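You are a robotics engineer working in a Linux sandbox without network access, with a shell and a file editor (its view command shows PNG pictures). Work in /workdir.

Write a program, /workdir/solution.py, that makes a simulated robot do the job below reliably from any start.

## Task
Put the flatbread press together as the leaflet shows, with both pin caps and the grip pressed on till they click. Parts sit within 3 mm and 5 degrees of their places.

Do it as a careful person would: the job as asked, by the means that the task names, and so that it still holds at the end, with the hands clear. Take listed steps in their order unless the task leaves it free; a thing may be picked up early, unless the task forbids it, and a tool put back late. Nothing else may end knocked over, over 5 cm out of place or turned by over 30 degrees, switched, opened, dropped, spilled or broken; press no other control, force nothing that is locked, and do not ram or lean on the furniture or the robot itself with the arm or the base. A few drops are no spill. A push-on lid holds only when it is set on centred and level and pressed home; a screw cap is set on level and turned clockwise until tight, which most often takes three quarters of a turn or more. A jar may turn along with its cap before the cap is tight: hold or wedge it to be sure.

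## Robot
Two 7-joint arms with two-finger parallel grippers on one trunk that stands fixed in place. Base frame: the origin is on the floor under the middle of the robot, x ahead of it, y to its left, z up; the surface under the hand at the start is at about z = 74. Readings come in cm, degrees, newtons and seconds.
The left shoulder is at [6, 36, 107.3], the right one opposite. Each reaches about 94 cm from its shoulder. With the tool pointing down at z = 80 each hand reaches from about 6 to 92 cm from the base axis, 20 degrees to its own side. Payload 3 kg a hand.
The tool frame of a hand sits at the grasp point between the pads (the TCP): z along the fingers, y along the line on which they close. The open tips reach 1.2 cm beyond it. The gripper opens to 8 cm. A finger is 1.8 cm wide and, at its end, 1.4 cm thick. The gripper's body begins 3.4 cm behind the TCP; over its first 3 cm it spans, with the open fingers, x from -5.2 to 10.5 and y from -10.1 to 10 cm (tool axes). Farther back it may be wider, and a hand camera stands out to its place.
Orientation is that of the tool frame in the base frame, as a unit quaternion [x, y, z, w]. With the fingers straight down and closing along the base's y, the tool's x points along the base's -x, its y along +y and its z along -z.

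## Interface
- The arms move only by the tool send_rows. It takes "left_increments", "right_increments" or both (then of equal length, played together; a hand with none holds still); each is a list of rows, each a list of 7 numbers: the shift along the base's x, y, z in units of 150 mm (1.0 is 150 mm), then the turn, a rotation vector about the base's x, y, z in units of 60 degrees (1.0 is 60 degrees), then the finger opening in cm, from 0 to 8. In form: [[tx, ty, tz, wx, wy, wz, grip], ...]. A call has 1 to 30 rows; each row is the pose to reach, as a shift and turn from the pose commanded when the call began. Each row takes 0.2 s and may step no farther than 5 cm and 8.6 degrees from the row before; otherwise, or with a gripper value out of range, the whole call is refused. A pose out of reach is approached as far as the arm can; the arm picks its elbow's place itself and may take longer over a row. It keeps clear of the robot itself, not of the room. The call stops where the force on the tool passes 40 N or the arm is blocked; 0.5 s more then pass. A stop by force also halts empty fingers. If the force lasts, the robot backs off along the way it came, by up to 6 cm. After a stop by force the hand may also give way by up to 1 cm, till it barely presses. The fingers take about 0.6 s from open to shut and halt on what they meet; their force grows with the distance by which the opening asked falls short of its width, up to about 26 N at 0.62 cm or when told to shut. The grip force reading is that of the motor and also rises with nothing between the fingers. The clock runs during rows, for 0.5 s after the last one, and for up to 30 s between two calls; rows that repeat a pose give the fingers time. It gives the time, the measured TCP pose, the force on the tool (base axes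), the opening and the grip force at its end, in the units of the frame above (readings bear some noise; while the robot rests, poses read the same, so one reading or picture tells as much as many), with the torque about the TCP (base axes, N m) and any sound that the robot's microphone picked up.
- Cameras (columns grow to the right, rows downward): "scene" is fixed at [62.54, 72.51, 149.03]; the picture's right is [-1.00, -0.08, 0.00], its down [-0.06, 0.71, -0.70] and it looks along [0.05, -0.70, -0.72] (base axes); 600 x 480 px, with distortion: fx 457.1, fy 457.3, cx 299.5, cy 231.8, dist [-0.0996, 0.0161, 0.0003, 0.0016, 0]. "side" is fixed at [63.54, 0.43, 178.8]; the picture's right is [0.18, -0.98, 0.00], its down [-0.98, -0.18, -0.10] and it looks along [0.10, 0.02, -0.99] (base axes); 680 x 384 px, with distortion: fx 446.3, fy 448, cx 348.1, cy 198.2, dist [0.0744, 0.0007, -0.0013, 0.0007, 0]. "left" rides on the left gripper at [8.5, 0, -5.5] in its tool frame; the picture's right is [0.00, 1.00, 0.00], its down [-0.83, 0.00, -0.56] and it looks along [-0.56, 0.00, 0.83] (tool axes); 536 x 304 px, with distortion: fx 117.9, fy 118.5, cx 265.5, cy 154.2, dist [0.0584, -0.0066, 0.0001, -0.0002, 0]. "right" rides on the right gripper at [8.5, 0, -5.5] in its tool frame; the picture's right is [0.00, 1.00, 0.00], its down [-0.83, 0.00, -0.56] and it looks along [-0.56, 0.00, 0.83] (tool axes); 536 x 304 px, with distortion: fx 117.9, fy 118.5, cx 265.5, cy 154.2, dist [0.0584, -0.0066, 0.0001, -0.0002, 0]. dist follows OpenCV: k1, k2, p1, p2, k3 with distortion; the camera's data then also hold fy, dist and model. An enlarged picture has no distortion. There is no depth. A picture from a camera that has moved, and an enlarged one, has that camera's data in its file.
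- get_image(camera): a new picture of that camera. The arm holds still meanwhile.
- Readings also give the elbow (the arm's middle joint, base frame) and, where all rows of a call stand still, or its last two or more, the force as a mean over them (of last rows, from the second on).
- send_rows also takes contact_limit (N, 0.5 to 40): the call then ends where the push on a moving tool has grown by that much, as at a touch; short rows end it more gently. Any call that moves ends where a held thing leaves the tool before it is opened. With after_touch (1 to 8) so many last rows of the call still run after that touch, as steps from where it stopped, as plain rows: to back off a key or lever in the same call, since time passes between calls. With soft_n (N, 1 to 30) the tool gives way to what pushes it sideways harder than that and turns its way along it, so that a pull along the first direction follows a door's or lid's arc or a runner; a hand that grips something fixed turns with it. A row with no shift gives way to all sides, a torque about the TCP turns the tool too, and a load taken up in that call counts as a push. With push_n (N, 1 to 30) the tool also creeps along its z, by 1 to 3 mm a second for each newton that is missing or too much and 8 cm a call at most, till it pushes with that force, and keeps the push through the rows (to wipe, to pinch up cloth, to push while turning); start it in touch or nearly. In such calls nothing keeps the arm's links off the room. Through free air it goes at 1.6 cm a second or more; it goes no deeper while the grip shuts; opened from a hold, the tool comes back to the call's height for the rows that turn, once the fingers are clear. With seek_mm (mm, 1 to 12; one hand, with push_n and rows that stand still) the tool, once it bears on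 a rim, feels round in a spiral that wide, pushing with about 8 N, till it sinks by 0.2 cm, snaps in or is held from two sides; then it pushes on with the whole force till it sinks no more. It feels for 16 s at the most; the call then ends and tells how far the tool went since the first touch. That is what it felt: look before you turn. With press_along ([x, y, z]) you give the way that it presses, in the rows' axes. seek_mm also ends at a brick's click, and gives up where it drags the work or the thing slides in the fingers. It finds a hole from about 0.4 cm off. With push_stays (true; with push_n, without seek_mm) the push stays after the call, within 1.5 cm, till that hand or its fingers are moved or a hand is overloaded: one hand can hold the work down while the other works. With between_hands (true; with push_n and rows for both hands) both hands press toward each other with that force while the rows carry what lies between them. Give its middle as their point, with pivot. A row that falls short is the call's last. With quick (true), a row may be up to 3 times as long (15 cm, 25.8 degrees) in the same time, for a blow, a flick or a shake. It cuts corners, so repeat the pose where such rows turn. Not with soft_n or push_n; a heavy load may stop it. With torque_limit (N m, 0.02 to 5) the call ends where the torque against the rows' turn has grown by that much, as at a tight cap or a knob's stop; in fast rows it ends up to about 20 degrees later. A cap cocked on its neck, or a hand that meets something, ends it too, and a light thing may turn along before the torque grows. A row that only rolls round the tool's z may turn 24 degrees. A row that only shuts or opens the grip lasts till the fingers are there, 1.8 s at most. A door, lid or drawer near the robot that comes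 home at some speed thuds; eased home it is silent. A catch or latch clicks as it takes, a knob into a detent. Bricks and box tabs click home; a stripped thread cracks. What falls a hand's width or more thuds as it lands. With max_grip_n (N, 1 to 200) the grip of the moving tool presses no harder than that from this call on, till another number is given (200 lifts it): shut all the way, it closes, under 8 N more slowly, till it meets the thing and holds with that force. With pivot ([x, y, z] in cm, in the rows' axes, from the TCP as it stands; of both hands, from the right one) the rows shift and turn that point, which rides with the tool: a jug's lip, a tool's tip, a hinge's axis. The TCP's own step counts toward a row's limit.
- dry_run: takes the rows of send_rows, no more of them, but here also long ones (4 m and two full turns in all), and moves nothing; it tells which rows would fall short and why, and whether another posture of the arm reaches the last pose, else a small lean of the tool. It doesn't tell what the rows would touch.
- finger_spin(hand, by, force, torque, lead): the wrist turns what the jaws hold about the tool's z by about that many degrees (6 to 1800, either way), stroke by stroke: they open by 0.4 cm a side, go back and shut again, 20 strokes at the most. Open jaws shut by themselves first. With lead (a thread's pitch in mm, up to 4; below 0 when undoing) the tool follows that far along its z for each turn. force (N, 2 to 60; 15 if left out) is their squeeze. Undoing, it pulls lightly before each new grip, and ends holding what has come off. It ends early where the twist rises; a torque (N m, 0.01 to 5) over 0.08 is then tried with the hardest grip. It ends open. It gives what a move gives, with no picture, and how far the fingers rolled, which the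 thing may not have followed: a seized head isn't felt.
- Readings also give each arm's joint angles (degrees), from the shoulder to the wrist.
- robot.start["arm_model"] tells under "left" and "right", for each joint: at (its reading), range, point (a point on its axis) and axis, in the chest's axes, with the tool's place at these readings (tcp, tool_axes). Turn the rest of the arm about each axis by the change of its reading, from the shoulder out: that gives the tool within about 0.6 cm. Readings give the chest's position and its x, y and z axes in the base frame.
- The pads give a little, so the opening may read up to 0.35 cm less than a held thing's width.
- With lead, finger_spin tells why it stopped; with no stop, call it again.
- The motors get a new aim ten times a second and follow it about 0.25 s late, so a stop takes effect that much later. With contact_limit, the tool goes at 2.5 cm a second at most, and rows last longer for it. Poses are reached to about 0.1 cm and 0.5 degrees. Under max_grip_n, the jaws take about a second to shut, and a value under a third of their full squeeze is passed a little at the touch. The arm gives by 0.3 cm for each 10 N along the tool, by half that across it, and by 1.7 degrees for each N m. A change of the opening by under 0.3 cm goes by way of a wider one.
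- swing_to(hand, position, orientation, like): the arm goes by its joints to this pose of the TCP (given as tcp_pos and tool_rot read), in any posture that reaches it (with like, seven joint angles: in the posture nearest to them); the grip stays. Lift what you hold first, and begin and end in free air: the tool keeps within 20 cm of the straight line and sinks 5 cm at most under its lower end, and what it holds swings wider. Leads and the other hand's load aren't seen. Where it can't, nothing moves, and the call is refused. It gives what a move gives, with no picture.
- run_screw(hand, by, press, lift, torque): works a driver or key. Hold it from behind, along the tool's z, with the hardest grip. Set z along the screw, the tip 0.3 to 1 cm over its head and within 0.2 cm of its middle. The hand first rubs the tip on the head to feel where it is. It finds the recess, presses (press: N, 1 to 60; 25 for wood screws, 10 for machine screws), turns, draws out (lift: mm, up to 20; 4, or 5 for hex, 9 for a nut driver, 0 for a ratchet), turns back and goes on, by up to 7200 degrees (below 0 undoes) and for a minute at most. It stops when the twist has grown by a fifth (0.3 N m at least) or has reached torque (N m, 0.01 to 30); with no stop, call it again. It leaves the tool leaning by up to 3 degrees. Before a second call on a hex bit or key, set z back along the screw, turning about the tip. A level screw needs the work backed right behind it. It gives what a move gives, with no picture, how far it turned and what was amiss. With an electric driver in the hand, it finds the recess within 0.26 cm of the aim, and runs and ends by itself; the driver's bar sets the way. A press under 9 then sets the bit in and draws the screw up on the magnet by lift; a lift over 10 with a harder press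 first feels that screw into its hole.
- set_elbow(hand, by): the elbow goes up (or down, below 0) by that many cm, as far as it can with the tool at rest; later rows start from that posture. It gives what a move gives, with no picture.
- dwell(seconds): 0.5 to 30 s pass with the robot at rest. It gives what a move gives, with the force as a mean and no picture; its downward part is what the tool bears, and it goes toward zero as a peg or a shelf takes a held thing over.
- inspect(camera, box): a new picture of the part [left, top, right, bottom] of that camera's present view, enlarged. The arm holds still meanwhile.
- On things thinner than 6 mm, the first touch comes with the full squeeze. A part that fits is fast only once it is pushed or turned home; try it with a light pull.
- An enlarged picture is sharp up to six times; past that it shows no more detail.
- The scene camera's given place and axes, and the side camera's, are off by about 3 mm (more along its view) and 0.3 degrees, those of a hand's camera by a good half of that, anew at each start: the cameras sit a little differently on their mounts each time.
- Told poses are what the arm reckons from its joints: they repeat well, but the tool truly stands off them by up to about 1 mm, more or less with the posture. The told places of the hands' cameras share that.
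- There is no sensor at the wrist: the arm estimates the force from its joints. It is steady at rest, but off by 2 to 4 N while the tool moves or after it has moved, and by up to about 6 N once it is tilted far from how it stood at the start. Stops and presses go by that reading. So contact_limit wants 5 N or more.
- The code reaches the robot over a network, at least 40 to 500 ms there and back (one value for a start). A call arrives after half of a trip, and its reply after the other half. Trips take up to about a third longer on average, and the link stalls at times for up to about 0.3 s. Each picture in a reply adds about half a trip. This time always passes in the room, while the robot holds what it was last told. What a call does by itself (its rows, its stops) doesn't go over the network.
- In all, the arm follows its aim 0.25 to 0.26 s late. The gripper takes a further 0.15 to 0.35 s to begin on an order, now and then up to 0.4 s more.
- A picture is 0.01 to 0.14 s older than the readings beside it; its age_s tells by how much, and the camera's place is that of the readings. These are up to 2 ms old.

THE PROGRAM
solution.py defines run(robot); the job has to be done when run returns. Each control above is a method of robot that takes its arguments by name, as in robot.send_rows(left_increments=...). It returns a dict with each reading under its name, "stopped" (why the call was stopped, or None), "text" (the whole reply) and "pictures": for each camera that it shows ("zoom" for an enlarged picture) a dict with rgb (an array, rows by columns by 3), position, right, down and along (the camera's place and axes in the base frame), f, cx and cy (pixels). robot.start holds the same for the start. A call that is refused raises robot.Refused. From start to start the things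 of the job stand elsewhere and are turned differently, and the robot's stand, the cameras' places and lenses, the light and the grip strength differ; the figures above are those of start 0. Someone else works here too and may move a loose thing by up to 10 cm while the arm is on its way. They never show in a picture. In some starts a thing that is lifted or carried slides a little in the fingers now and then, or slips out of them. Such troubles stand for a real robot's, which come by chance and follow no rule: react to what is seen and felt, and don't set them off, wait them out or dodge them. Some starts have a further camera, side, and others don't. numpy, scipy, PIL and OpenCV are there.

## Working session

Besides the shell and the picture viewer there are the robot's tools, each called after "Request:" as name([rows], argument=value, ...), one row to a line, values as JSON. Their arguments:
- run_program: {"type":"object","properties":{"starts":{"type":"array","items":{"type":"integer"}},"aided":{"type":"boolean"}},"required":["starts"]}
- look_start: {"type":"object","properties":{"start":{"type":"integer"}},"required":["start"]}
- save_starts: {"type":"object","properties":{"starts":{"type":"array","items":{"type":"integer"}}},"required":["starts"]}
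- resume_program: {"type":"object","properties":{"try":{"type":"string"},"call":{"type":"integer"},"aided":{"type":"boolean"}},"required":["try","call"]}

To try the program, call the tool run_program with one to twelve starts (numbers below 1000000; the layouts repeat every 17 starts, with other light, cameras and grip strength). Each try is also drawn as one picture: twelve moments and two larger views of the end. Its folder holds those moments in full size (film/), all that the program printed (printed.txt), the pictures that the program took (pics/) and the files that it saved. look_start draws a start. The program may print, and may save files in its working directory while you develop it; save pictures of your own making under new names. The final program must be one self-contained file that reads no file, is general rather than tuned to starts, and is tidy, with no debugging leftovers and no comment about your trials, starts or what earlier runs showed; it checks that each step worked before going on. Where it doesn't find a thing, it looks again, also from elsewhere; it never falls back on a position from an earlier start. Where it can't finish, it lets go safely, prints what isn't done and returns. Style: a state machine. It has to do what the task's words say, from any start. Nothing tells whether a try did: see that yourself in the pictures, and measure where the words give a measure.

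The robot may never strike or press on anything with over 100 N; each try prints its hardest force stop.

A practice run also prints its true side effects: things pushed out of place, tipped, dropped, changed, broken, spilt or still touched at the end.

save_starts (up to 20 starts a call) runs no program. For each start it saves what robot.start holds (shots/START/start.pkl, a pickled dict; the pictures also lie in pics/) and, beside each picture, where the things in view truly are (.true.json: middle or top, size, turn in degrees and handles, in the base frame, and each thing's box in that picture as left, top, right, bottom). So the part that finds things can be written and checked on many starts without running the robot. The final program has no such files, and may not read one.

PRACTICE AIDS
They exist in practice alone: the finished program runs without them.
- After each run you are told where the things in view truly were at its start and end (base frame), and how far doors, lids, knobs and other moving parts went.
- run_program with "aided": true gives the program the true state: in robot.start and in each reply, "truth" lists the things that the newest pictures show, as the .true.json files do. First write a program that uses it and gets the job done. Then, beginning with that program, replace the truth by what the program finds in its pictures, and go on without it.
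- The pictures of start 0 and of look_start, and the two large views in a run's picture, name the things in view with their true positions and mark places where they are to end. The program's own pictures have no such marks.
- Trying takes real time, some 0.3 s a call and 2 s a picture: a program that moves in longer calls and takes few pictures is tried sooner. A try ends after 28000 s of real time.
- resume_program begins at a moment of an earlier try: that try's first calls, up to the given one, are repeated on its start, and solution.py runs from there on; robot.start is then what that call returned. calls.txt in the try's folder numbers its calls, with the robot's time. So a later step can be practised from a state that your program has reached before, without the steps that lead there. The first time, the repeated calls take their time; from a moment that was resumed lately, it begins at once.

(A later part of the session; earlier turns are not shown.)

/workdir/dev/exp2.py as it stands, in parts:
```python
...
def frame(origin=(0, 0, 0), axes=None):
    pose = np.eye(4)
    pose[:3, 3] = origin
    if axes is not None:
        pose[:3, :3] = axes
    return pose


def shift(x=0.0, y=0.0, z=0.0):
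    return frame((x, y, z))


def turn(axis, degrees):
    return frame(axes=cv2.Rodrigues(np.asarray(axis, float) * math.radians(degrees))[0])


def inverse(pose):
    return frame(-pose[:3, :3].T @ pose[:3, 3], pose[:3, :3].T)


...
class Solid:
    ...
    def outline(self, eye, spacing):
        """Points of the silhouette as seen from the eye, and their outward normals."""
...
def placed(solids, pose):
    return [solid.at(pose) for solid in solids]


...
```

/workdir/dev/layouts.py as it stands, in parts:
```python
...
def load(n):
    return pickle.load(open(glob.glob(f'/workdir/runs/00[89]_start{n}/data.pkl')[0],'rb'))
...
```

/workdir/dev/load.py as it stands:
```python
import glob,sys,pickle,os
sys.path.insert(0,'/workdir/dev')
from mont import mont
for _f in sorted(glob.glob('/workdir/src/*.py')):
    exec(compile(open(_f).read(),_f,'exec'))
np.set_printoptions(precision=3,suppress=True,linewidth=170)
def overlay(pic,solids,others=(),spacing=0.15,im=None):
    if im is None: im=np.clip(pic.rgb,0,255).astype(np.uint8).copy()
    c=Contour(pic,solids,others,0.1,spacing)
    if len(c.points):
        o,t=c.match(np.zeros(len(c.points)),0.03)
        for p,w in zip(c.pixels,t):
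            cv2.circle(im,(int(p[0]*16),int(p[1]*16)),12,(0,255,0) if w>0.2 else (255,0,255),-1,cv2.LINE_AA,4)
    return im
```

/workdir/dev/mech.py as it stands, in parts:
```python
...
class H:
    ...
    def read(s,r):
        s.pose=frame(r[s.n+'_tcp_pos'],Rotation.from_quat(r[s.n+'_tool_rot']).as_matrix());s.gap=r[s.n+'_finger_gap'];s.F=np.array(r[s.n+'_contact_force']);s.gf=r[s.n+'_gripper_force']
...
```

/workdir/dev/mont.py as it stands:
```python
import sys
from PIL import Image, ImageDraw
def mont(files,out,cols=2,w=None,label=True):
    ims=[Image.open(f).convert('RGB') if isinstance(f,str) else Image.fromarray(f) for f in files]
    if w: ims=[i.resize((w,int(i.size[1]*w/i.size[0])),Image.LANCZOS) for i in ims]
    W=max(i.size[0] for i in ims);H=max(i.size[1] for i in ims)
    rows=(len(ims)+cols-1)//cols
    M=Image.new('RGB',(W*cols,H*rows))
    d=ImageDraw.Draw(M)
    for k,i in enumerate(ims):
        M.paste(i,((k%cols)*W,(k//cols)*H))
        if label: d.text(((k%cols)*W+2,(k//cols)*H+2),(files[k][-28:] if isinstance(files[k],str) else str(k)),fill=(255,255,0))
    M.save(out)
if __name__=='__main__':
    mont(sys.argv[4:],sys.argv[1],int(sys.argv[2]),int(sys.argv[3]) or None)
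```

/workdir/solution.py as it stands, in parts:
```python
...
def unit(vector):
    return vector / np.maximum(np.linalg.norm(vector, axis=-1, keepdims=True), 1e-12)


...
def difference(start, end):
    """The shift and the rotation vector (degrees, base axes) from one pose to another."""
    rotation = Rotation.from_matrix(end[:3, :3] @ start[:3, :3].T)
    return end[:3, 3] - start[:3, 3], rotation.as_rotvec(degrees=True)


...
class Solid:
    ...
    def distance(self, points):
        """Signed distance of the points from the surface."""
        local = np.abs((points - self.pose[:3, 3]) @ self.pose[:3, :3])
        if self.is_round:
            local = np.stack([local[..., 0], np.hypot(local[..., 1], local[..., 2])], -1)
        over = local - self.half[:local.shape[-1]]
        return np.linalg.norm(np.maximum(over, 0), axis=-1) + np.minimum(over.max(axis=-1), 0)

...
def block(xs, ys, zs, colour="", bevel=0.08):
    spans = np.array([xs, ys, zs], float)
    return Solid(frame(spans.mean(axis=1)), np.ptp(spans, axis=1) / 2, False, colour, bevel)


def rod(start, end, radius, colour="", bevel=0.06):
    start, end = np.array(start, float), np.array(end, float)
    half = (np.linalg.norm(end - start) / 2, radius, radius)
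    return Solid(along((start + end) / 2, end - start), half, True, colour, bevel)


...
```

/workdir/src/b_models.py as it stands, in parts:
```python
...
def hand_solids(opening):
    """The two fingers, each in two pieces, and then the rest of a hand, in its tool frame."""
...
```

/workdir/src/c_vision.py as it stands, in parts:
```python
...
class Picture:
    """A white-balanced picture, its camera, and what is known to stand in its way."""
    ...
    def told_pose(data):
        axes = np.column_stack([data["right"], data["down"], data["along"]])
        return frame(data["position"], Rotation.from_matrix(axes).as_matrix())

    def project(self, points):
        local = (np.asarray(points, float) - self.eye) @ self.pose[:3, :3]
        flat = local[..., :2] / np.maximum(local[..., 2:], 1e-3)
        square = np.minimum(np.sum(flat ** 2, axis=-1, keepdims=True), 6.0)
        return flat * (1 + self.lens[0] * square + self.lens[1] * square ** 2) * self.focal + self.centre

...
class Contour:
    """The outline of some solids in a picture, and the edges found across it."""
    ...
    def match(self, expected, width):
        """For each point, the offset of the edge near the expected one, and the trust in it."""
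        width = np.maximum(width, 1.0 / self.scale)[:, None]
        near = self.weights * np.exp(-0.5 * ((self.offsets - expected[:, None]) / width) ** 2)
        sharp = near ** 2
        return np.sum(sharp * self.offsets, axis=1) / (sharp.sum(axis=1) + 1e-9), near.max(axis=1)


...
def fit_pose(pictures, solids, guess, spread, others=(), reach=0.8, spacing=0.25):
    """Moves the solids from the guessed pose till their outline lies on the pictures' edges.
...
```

```bash
cd /workdir && cat > dev/wire.py <<'EOF'
def wire(im,p,solids,k=1,col=(0,0,255)):
    for s in solids:
        pts,_=s.outline(p.eye,.12)
        for q in p.project(pts)*k+(k-1)/2:
            if 0<q[0]<im.shape[1] and 0<q[1]<im.shape[0]: cv2.circle(im,(int(q[0]*16),int(q[1]*16)),8,col,-1,cv2.LINE_AA,4)
    return im
MOUNT=frame((8.5,0,-5.49),np.array([[0,1,0],[-.8269,0,-.5623],[-.5623,0,.8269]]).T)
def pic5(n):
    cur=None
    for l in open('/workdir/runs/005_start5/printed.txt'):
        m=l.split()[0]
        if m in('left','right'):cur=m
        if m==n:break
    d=pickle.load(open(f'/workdir/runs/005_start5/{n}.pkl','rb'))['pictures']['zoom']
    T=Picture.told_pose(d)@inverse(MOUNT)
    return Picture(d,T@shift(*{'left':(.11,.06,.22),'right':(.1,-.04,.24)}[cur])@MOUNT,(.94,1,1.06),placed(hand_solids(8)[:5],T))
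EOF
python3 - <<'EOF'
exec(open('/workdir/dev/load.py').read());exec(open('/workdir/dev/wire.py').read())
ims=[]
B=shift(72,3.5,74);BD=shift(69.6,-24.7,74)@turn(Z,5.1)
for n in 'far4 far6 disc3 near1 near4 near6'.split():
    p=pic5(n);ims.append(overlay(p,placed(BASE.solids,B)))
for n in 'pin1 grip2 lever0 lever1 pin2'.split():
    p=pic5(n);ims.append(wire(np.clip(p.rgb,0,255).astype(np.uint8),p,placed(BOARD.solids,BD)))
p=pic5('cap1');ims.append(wire(np.clip(p.rgb,0,255).astype(np.uint8),p,placed(REST.solids,shift(84,27.3,74)@turn(Z,1))+placed(LEAFLET.solids,shift(99,6.1,74)@turn(Z,3)@shift(-9.65))))
mont(ims,'/tmp/m.png',3)
EOF
```

```text
(no output)
```

View /tmp/m.png

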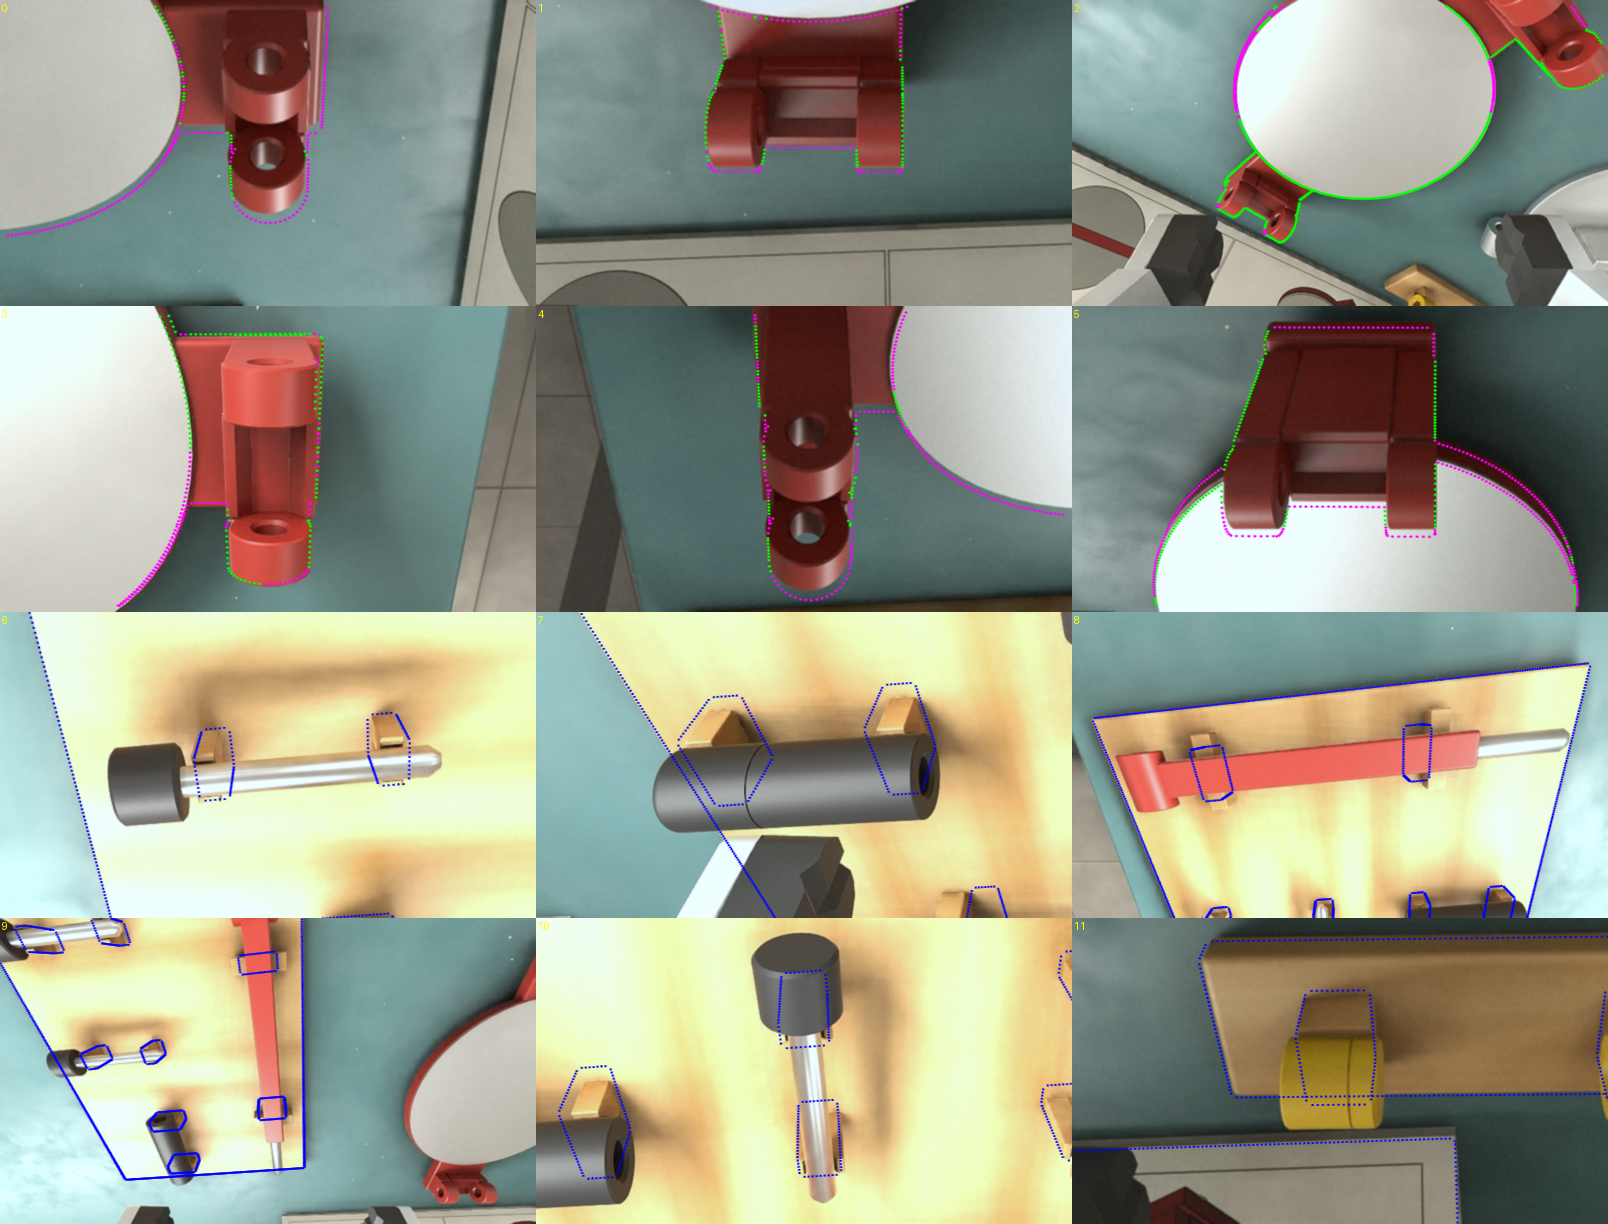

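```bash
cd /workdir && grep -n -A12 'pad0' runs/005_start5/printed.txt | cut -c1-120 | head -30; grep -n 'pad' runs/005_start5/solution.py; cat > dev/bundle.py <<'EOF'
exec(open('/workdir/dev/load.py').read());exec(open('/workdir/dev/wire.py').read())
from scipy.optimize import least_squares
D='runs/005_start5/'
P=dict(bx=72,by=3.5,bw=0,dr=8,dr2=7.9,dz=2.0,dz0=1.8,db=0.9,fx=10.4,nx=10.4,fz=3.6,nz=6.6,lr=1.1,lo=2.55,li=1.35,tf=12,tn=12,tw=2.5,tz=1.8,tb=.9,pw=1.1,pt_=.6,
 px=67.6-1.75*math.cos(math.radians(-48)),py=27.2-1.75*math.sin(math.radians(-48)),pw_=-48,pr=8,pt=0.6,kx=10.4,kz=1.6,kr=1.1,kw=1.3,az=2.3,az0=1.2,rw=0.7,r0=-6.6,r1=3.35,a0=5.3,rz=4.0,
 lx=69.2-9.95*math.cos(math.radians(5)),ly=-17.2-9.95*math.sin(math.radians(5)),lw=5,lz=77,er=1.1,ew=1.3,barw=0.8,barh=0.6,bare=16.5,tr=0.5,te=20.6,
 n0x=68.3+.28,n0y=-29.4-3.24,n0w=95,nz_=77,hl=0.9,hr=1.0,sr=0.4,se=7.0,
 gx=77.3,gy=-26.5,gw=185,gz=77,gt=0,gr=1.2,gl=3.75,cx=84.1,cy=23.8,cw=-89,cz=76.6,cr=1.0,cl=1.0)
for h in 'LR':
    for k in range(6): P[h+str(k)]=0
def models(p):
    g=type('g',(),p)
    base=[rod((0,0,g.db),(0,0,g.dz0),g.dr,'red'),rod((0,0,g.dz0),(0,0,g.dz),g.dr2,'grey',.03),block((-g.tn,g.tf),(-g.tw,g.tw),(g.tb,g.tz),'red',.12)]
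    for x,z in((g.fx,g.fz),(-g.nx,g.nz)):
        base.append(block((x-g.pw,x+g.pw),(-g.lo,g.lo),(g.tz,z-g.pt_),'red'))
        for s in(-1,1): base.append(rod((x,s*g.li,z),(x,s*g.lo,z),g.lr,'red'))
    plate=[rod((0,0,0),(0,0,g.pt),g.pr,'grey',.1),rod((g.kx,-g.kw,g.kz),(g.kx,g.kw,g.kz),g.kr,'grey'),block((g.a0,g.kx-.6),(-g.kw,g.kw),(g.az0,g.az),'grey'),block((g.r0,g.r1),(-g.rw,g.rw),(g.pt-.1,g.rz),'rib',.12)]
    lever=[rod((0,-g.ew,0),(0,g.ew,0),g.er,'red'),block((.6,g.bare),(-g.barw,g.barw),(-g.barh,g.barh),'red',.12),rod((g.bare,0,0),(g.te,0,0),g.tr,'steel'),rod((g.te,0,0),(g.te+.4,0,0),g.tr-.2,'steel',.15)]
    pin=[rod((-g.hl,0,0),(g.hl,0,0),g.hr,'black',.1),rod((g.hl,0,0),(g.se,0,0),g.sr,'steel'),rod((g.se,0,0),(g.se+.4,0,0),g.sr-.2,'steel',.1)]
    return dict(base=placed(base,shift(g.bx,g.by,74)@turn(Z,g.bw)),plate=placed(plate,shift(g.px,g.py,74)@turn(Z,g.pw_)),lever=placed(lever,shift(g.lx,g.ly,g.lz)@turn(Z,g.lw)),
      pin=placed(pin,shift(g.n0x,g.n0y,g.nz_)@turn(Z,g.n0w)),grip=placed([rod((-g.gl,0,0),(g.gl,0,0),g.gr,'black',.1)],shift(g.gx,g.gy,g.gz)@turn(Z,g.gw)@turn(Y,g.gt)),
      cap=placed([rod((-g.cl,0,0),(g.cl,0,0),g.cr,'yellow')],shift(g.cx,g.cy,g.cz)@turn(Z,g.cw)))
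views=[];cur=None
for l in open(D+'printed.txt'):
    n=l.split()[0]
    if n in('left','right'):cur=n[0].upper();continue
    if n.startswith('pad'):break
    part={'near':'base','far':'base','disc':'base','knuckle':'plate','tang':'lever','eye':'lever'}.get(n[:-1],n[:-1])
    d=pickle.load(open(D+n+'.pkl','rb'))['pictures']['zoom']
    views.append((n,cur,part,d))
    if n.startswith('lever'): views+= [(n,cur,'pin',d),(n,cur,'grip',d)]
print([(v[0],v[1]) for v in views if v[2]=='base'])
def cam(p,h,d):
    return Picture.told_pose(d)@inverse(MOUNT)@shift(*[p[h+str(k)] for k in range(3)])@MOUNT@turn([p[h+str(k)] for k in range(3,6)],1)
keys=list(P);P0=dict(P)
for width in(.2,.15,.1,.08,.06,.05,.05):
    m=models(P);obs=[];ims=[]
    for n,h,part,d in views:
        T=cam(P,h,d);pic=Picture(d,T,(.94,1,1.06),placed(hand_solids(8)[:5],T@inverse(MOUNT)))
        oth=[s for k in m if k!=part for s in m[k]]
        c=Contour(pic,m[part],oth,2.5*width,.2)
        if len(c.points)<5: continue
        own=np.argmin([np.abs(s.distance(c.points)) for s in m[part]],axis=0)
        o,t=c.match(np.zeros(len(c.points)),width)
        q=c.points+o[:,None]*c.normals
        tg=np.cross(c.normals,c.points-pic.eye);n3=unit(np.cross(q-pic.eye,tg));n3*=np.sign((n3*c.normals).sum(1))[:,None]
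        k=t>.15
        obs.append((h,part,d,n3[k]@T[:3,:3],own[k],np.sqrt(t[k]),n))
        if width==.05: ims.append(overlay(pic,m[part],oth))
    def res(x,split=False):
        p=dict(zip(keys,x));m=models(p);out=[]
        for h,part,d,nc,own,w,_ in obs:
            T=cam(p,h,d);n=nc@T[:3,:3].T;r=np.zeros(len(n))
            for i in set(own):
                s=m[part][i];k=own==i;l=np.abs(n[k]@s.pose[:3,:3]);hb=s.half-s.bevel
                r[k]=n[k]@(s.pose[:3,3]-T[:3,3])+s.bevel+(l[:,0]*hb[0]+np.hypot(l[:,1],l[:,2])*hb[1] if s.is_round else l@hb)
            out.append(r*w/.03)
        if split: return out
        sig=lambda k:(.05 if k[1] in'345' else .1) if k[0] in 'LR' else .005 if k in('bx','by','bw') else 1
        out.append(np.array([(p[k]-P0[k])/sig(k) for k in keys]))
        out.append(np.repeat([(p[k]-P0[k])/.03 for k in('nz','fz','dz')],100))
        return np.concatenate(out)
    r=least_squares(res,[P[k] for k in keys],loss='soft_l1',max_nfev=4)
    P=dict(zip(keys,r.x))
print({k:round(float(v),2) for k,v in P.items()})
print([(o[-1],round(float(np.std(e)*.03),2)) for o,e in zip(obs,res(r.x,True))])
pickle.dump(([o[-1] for o in obs],ims),open('/tmp/ims.pkl','wb'))
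for n in range(8):
    z=pickle.load(open(D+f'pad{n}.pkl','rb'))['pictures']['zoom']
    f=fit_pose([Picture(z,MOUNT)],placed(PAD_FACES,inverse(MOUNT)),MOUNT,(.2,.2,.3,.01,.01,.2),PAD_BODIES,reach=.6,spacing=.06)
    print(n,difference(MOUNT,MOUNT@inverse(f.pose)@MOUNT)[0],f[1:])
EOF
python3 dev/bundle.py
```

```text
74:pad0 10.26 times; it has an f, cx and cy of its own 1210.1
75-right [ 60.  -3. 100.] -> [58.41, -3.01, 100.02] [-0.11 -0.03 -0.09] [-1.1, 0.3, -0.7] 8.0 [21.3, 16.4, 11.8, 107.9, 
76-pad1 10.25 times; it has an f, cx and cy of its own 1208.9
77-right [ 60.   3. 100.] -> [58.47, 2.93, 100.02] [-0.32  0.    0.16] [-2.0, -0.6, -1.0] 8.0 [18.8, 23.2, 20.4, 99.0, -
78-pad2 7.36 times; it has an f, cx and cy of its own 868.3
79-pad3 2.35 times; it has an f, cx and cy of its own 276.9
80-right [ 60.   3. 100.] -> [58.46, 2.93, 100.04] [-0.32 -0.16  0.  ] [-1.9, -0.6, -1.1] 0.0 [18.8, 23.2, 20.4, 99.1, -
81-pad4 7.36 times; it has an f, cx and cy of its own 868.3
82-pad5 6.18 times; it has an f, cx and cy of its own 728.8
83-right [ 60.   3. 100.] -> [58.46, 2.93, 100.04] [-0.32 -0.16  0.  ] [-2.0, -0.6, -0.8] 2.0 [18.8, 23.2, 20.4, 99.1, -
84-pad6 6.18 times; it has an f, cx and cy of its own 728.8
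85-right [ 60.  -6. 100.] -> [58.41, -6.05, 100.01] [0.   0.11 0.  ] [-0.6, 0.5, 0.7] 2.0 [22.1, 13.7, 8.1, 111.5, -2.3,
86-pad7 2.15 times; it has an f, cx and cy of its own 253.8
70:    b.look('left',[60,-7,100],7,'pad0')
72:    b.look('left',[62,-6.5,100],7,'pad1')
74:    b.look('left',[60,3,100],7,'pad2')
75:    b.look('left',[60,3,106],20,'pad3')
77:    b.look('left',[60,3,100],7,'pad4')
78:    b.look('right',[60,3,100],3.5,'pad5')
80:    b.look('right',[60,3,100],3.5,'pad6')
82:    b.look('left',[60,-6,108],30,'pad7')
[('near0', 'R'), ('disc0', 'R'), ('far0', 'R'), ('near1', 'R'), ('disc1', 'R'), ('far1', 'R'), ('near2', 'R'), ('disc2', 'R'), ('far2', 'R'), ('near3', 'R'), ('disc3', 'R'), ('far3', 'R'), ('far4', 'L'), ('near4', 'L'), ('far5', 'L'), ('near5', 'L'), ('far6', 'L'), ('near6', 'L')]
{'bx': 71.96, 'by': 3.58, 'bw': -0.0, 'dr': 8.01, 'dr2': 7.9, 'dz': 2.0, 'dz0': 1.96, 'db': 1.01, 'fx': 10.39, 'nx': 10.4, 'fz': 3.6, 'nz': 6.6, 'lr': 1.09, 'lo': 2.53, 'li': 1.36, 'tf': 11.99, 'tn': 12.0, 'tw': 2.47, 'tz': 1.81, 'tb': 0.88, 'pw': 1.08, 'pt_': 0.53, 'px': 66.39, 'py': 28.56, 'pw_': -48.45, 'pr': 7.94, 'pt': 0.55, 'kx': 10.35, 'kz': 1.56, 'kr': 1.12, 'kw': 1.25, 'az': 2.28, 'az0': 1.21, 'rw': 0.55, 'r0': -6.6, 'r1': 3.37, 'a0': 5.63, 'rz': 3.93, 'lx': 59.23, 'ly': -18.07, 'lw': 5.13, 'lz': 77.04, 'er': 1.09, 'ew': 1.29, 'barw': 0.75, 'barh': 0.59, 'bare': 16.59, 'tr': 0.49, 'te': 20.65, 'n0x': 68.54, 'n0y': -32.61, 'n0w': 94.7, 'nz_': 77.03, 'hl': 0.83, 'hr': 0.99, 'sr': 0.3, 'se': 7.1, 'gx': 77.09, 'gy': -26.49, 'gw': 185.04, 'gz': 77.01, 'gt': -0.51, 'gr': 1.18, 'gl': 3.61, 'cx': 84.07, 'cy': 23.46, 'cw': -86.52, 'cz': 76.57, 'cr': 0.97, 'cl': 1.43, 'L0': 0.12, 'L1': 0.07, 'L2': 0.22, 'L3': -0.37, 'L4': 0.16, 'L5': 0.19, 'R0': 0.08, 'R1': -0.06, 'R2': 0.21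, 'R3': 0.06, 'R4': 0.02, 'R5': -0.02}
[('pin0', 0.02), ('grip0', 0.01), ('lever0', 0.02), ('lever0', 0.04), ('lever0', 0.02), ('tang0', 0.01), ('eye0', 0.02), ('pin1', 0.02), ('grip1', 0.01), ('lever1', 0.02), ('lever1', 0.03), ('lever1', 0.02), ('tang1', 0.02), ('eye1', 0.02), ('pin2', 0.01), ('grip2', 0.01), ('lever2', 0.01), ('lever2', 0.0), ('tang2', 0.01), ('eye2', 0.01), ('near0', 0.01), ('disc0', 0.03), ('far0', 0.02), ('near1', 0.02), ('disc1', 0.02), ('far1', 0.02), ('near2', 0.02), ('disc2', 0.03), ('far2', 0.04), ('near3', 0.34), ('disc3', 0.03), ('far3', 0.05), ('far4', 0.01), ('near4', 0.02), ('far5', 0.01), ('near5', 0.02), ('far6', 0.03), ('near6', 0.12), ('plate0', 0.02), ('knuckle0', 0.01), ('plate1', 0.01), ('knuckle1', 0.02), ('plate2', 0.02), ('knuckle2', 0.01), ('cap0', 0.02), ('cap1', 0.02), ('cap2', 0.03)]
0 [0. 0. 0.] (0.0, 0.0)
1 [0. 0. 0.] (0.0, 0.0)
2 [0. 0. 0.] (0.0, 0.0)
3 [0.035 0.122 0.075] (0.987012987012987, 4.62)
4 [0. 0. 0.] (0.0, 0.0)
5 [0. 0. 0.] (0.0, 0.0)
6 [0. 0. 0.] (0.0, 0.0)
7 [0.035 0.129 0.075] (0.9849358398338304, 4.62)
```

```bash
cd /workdir && python3 - <<'EOF'
import pickle,sys
sys.path.insert(0,'dev');from mont import mont
n,ims=pickle.load(open('/tmp/ims.pkl','rb'))
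mont([ims[n.index(k)] for k in 'cap0 cap1 cap2 grip0 grip1 near3'.split()],'/tmp/m.png',3,460)
EOF
```

```text
(no output)
```

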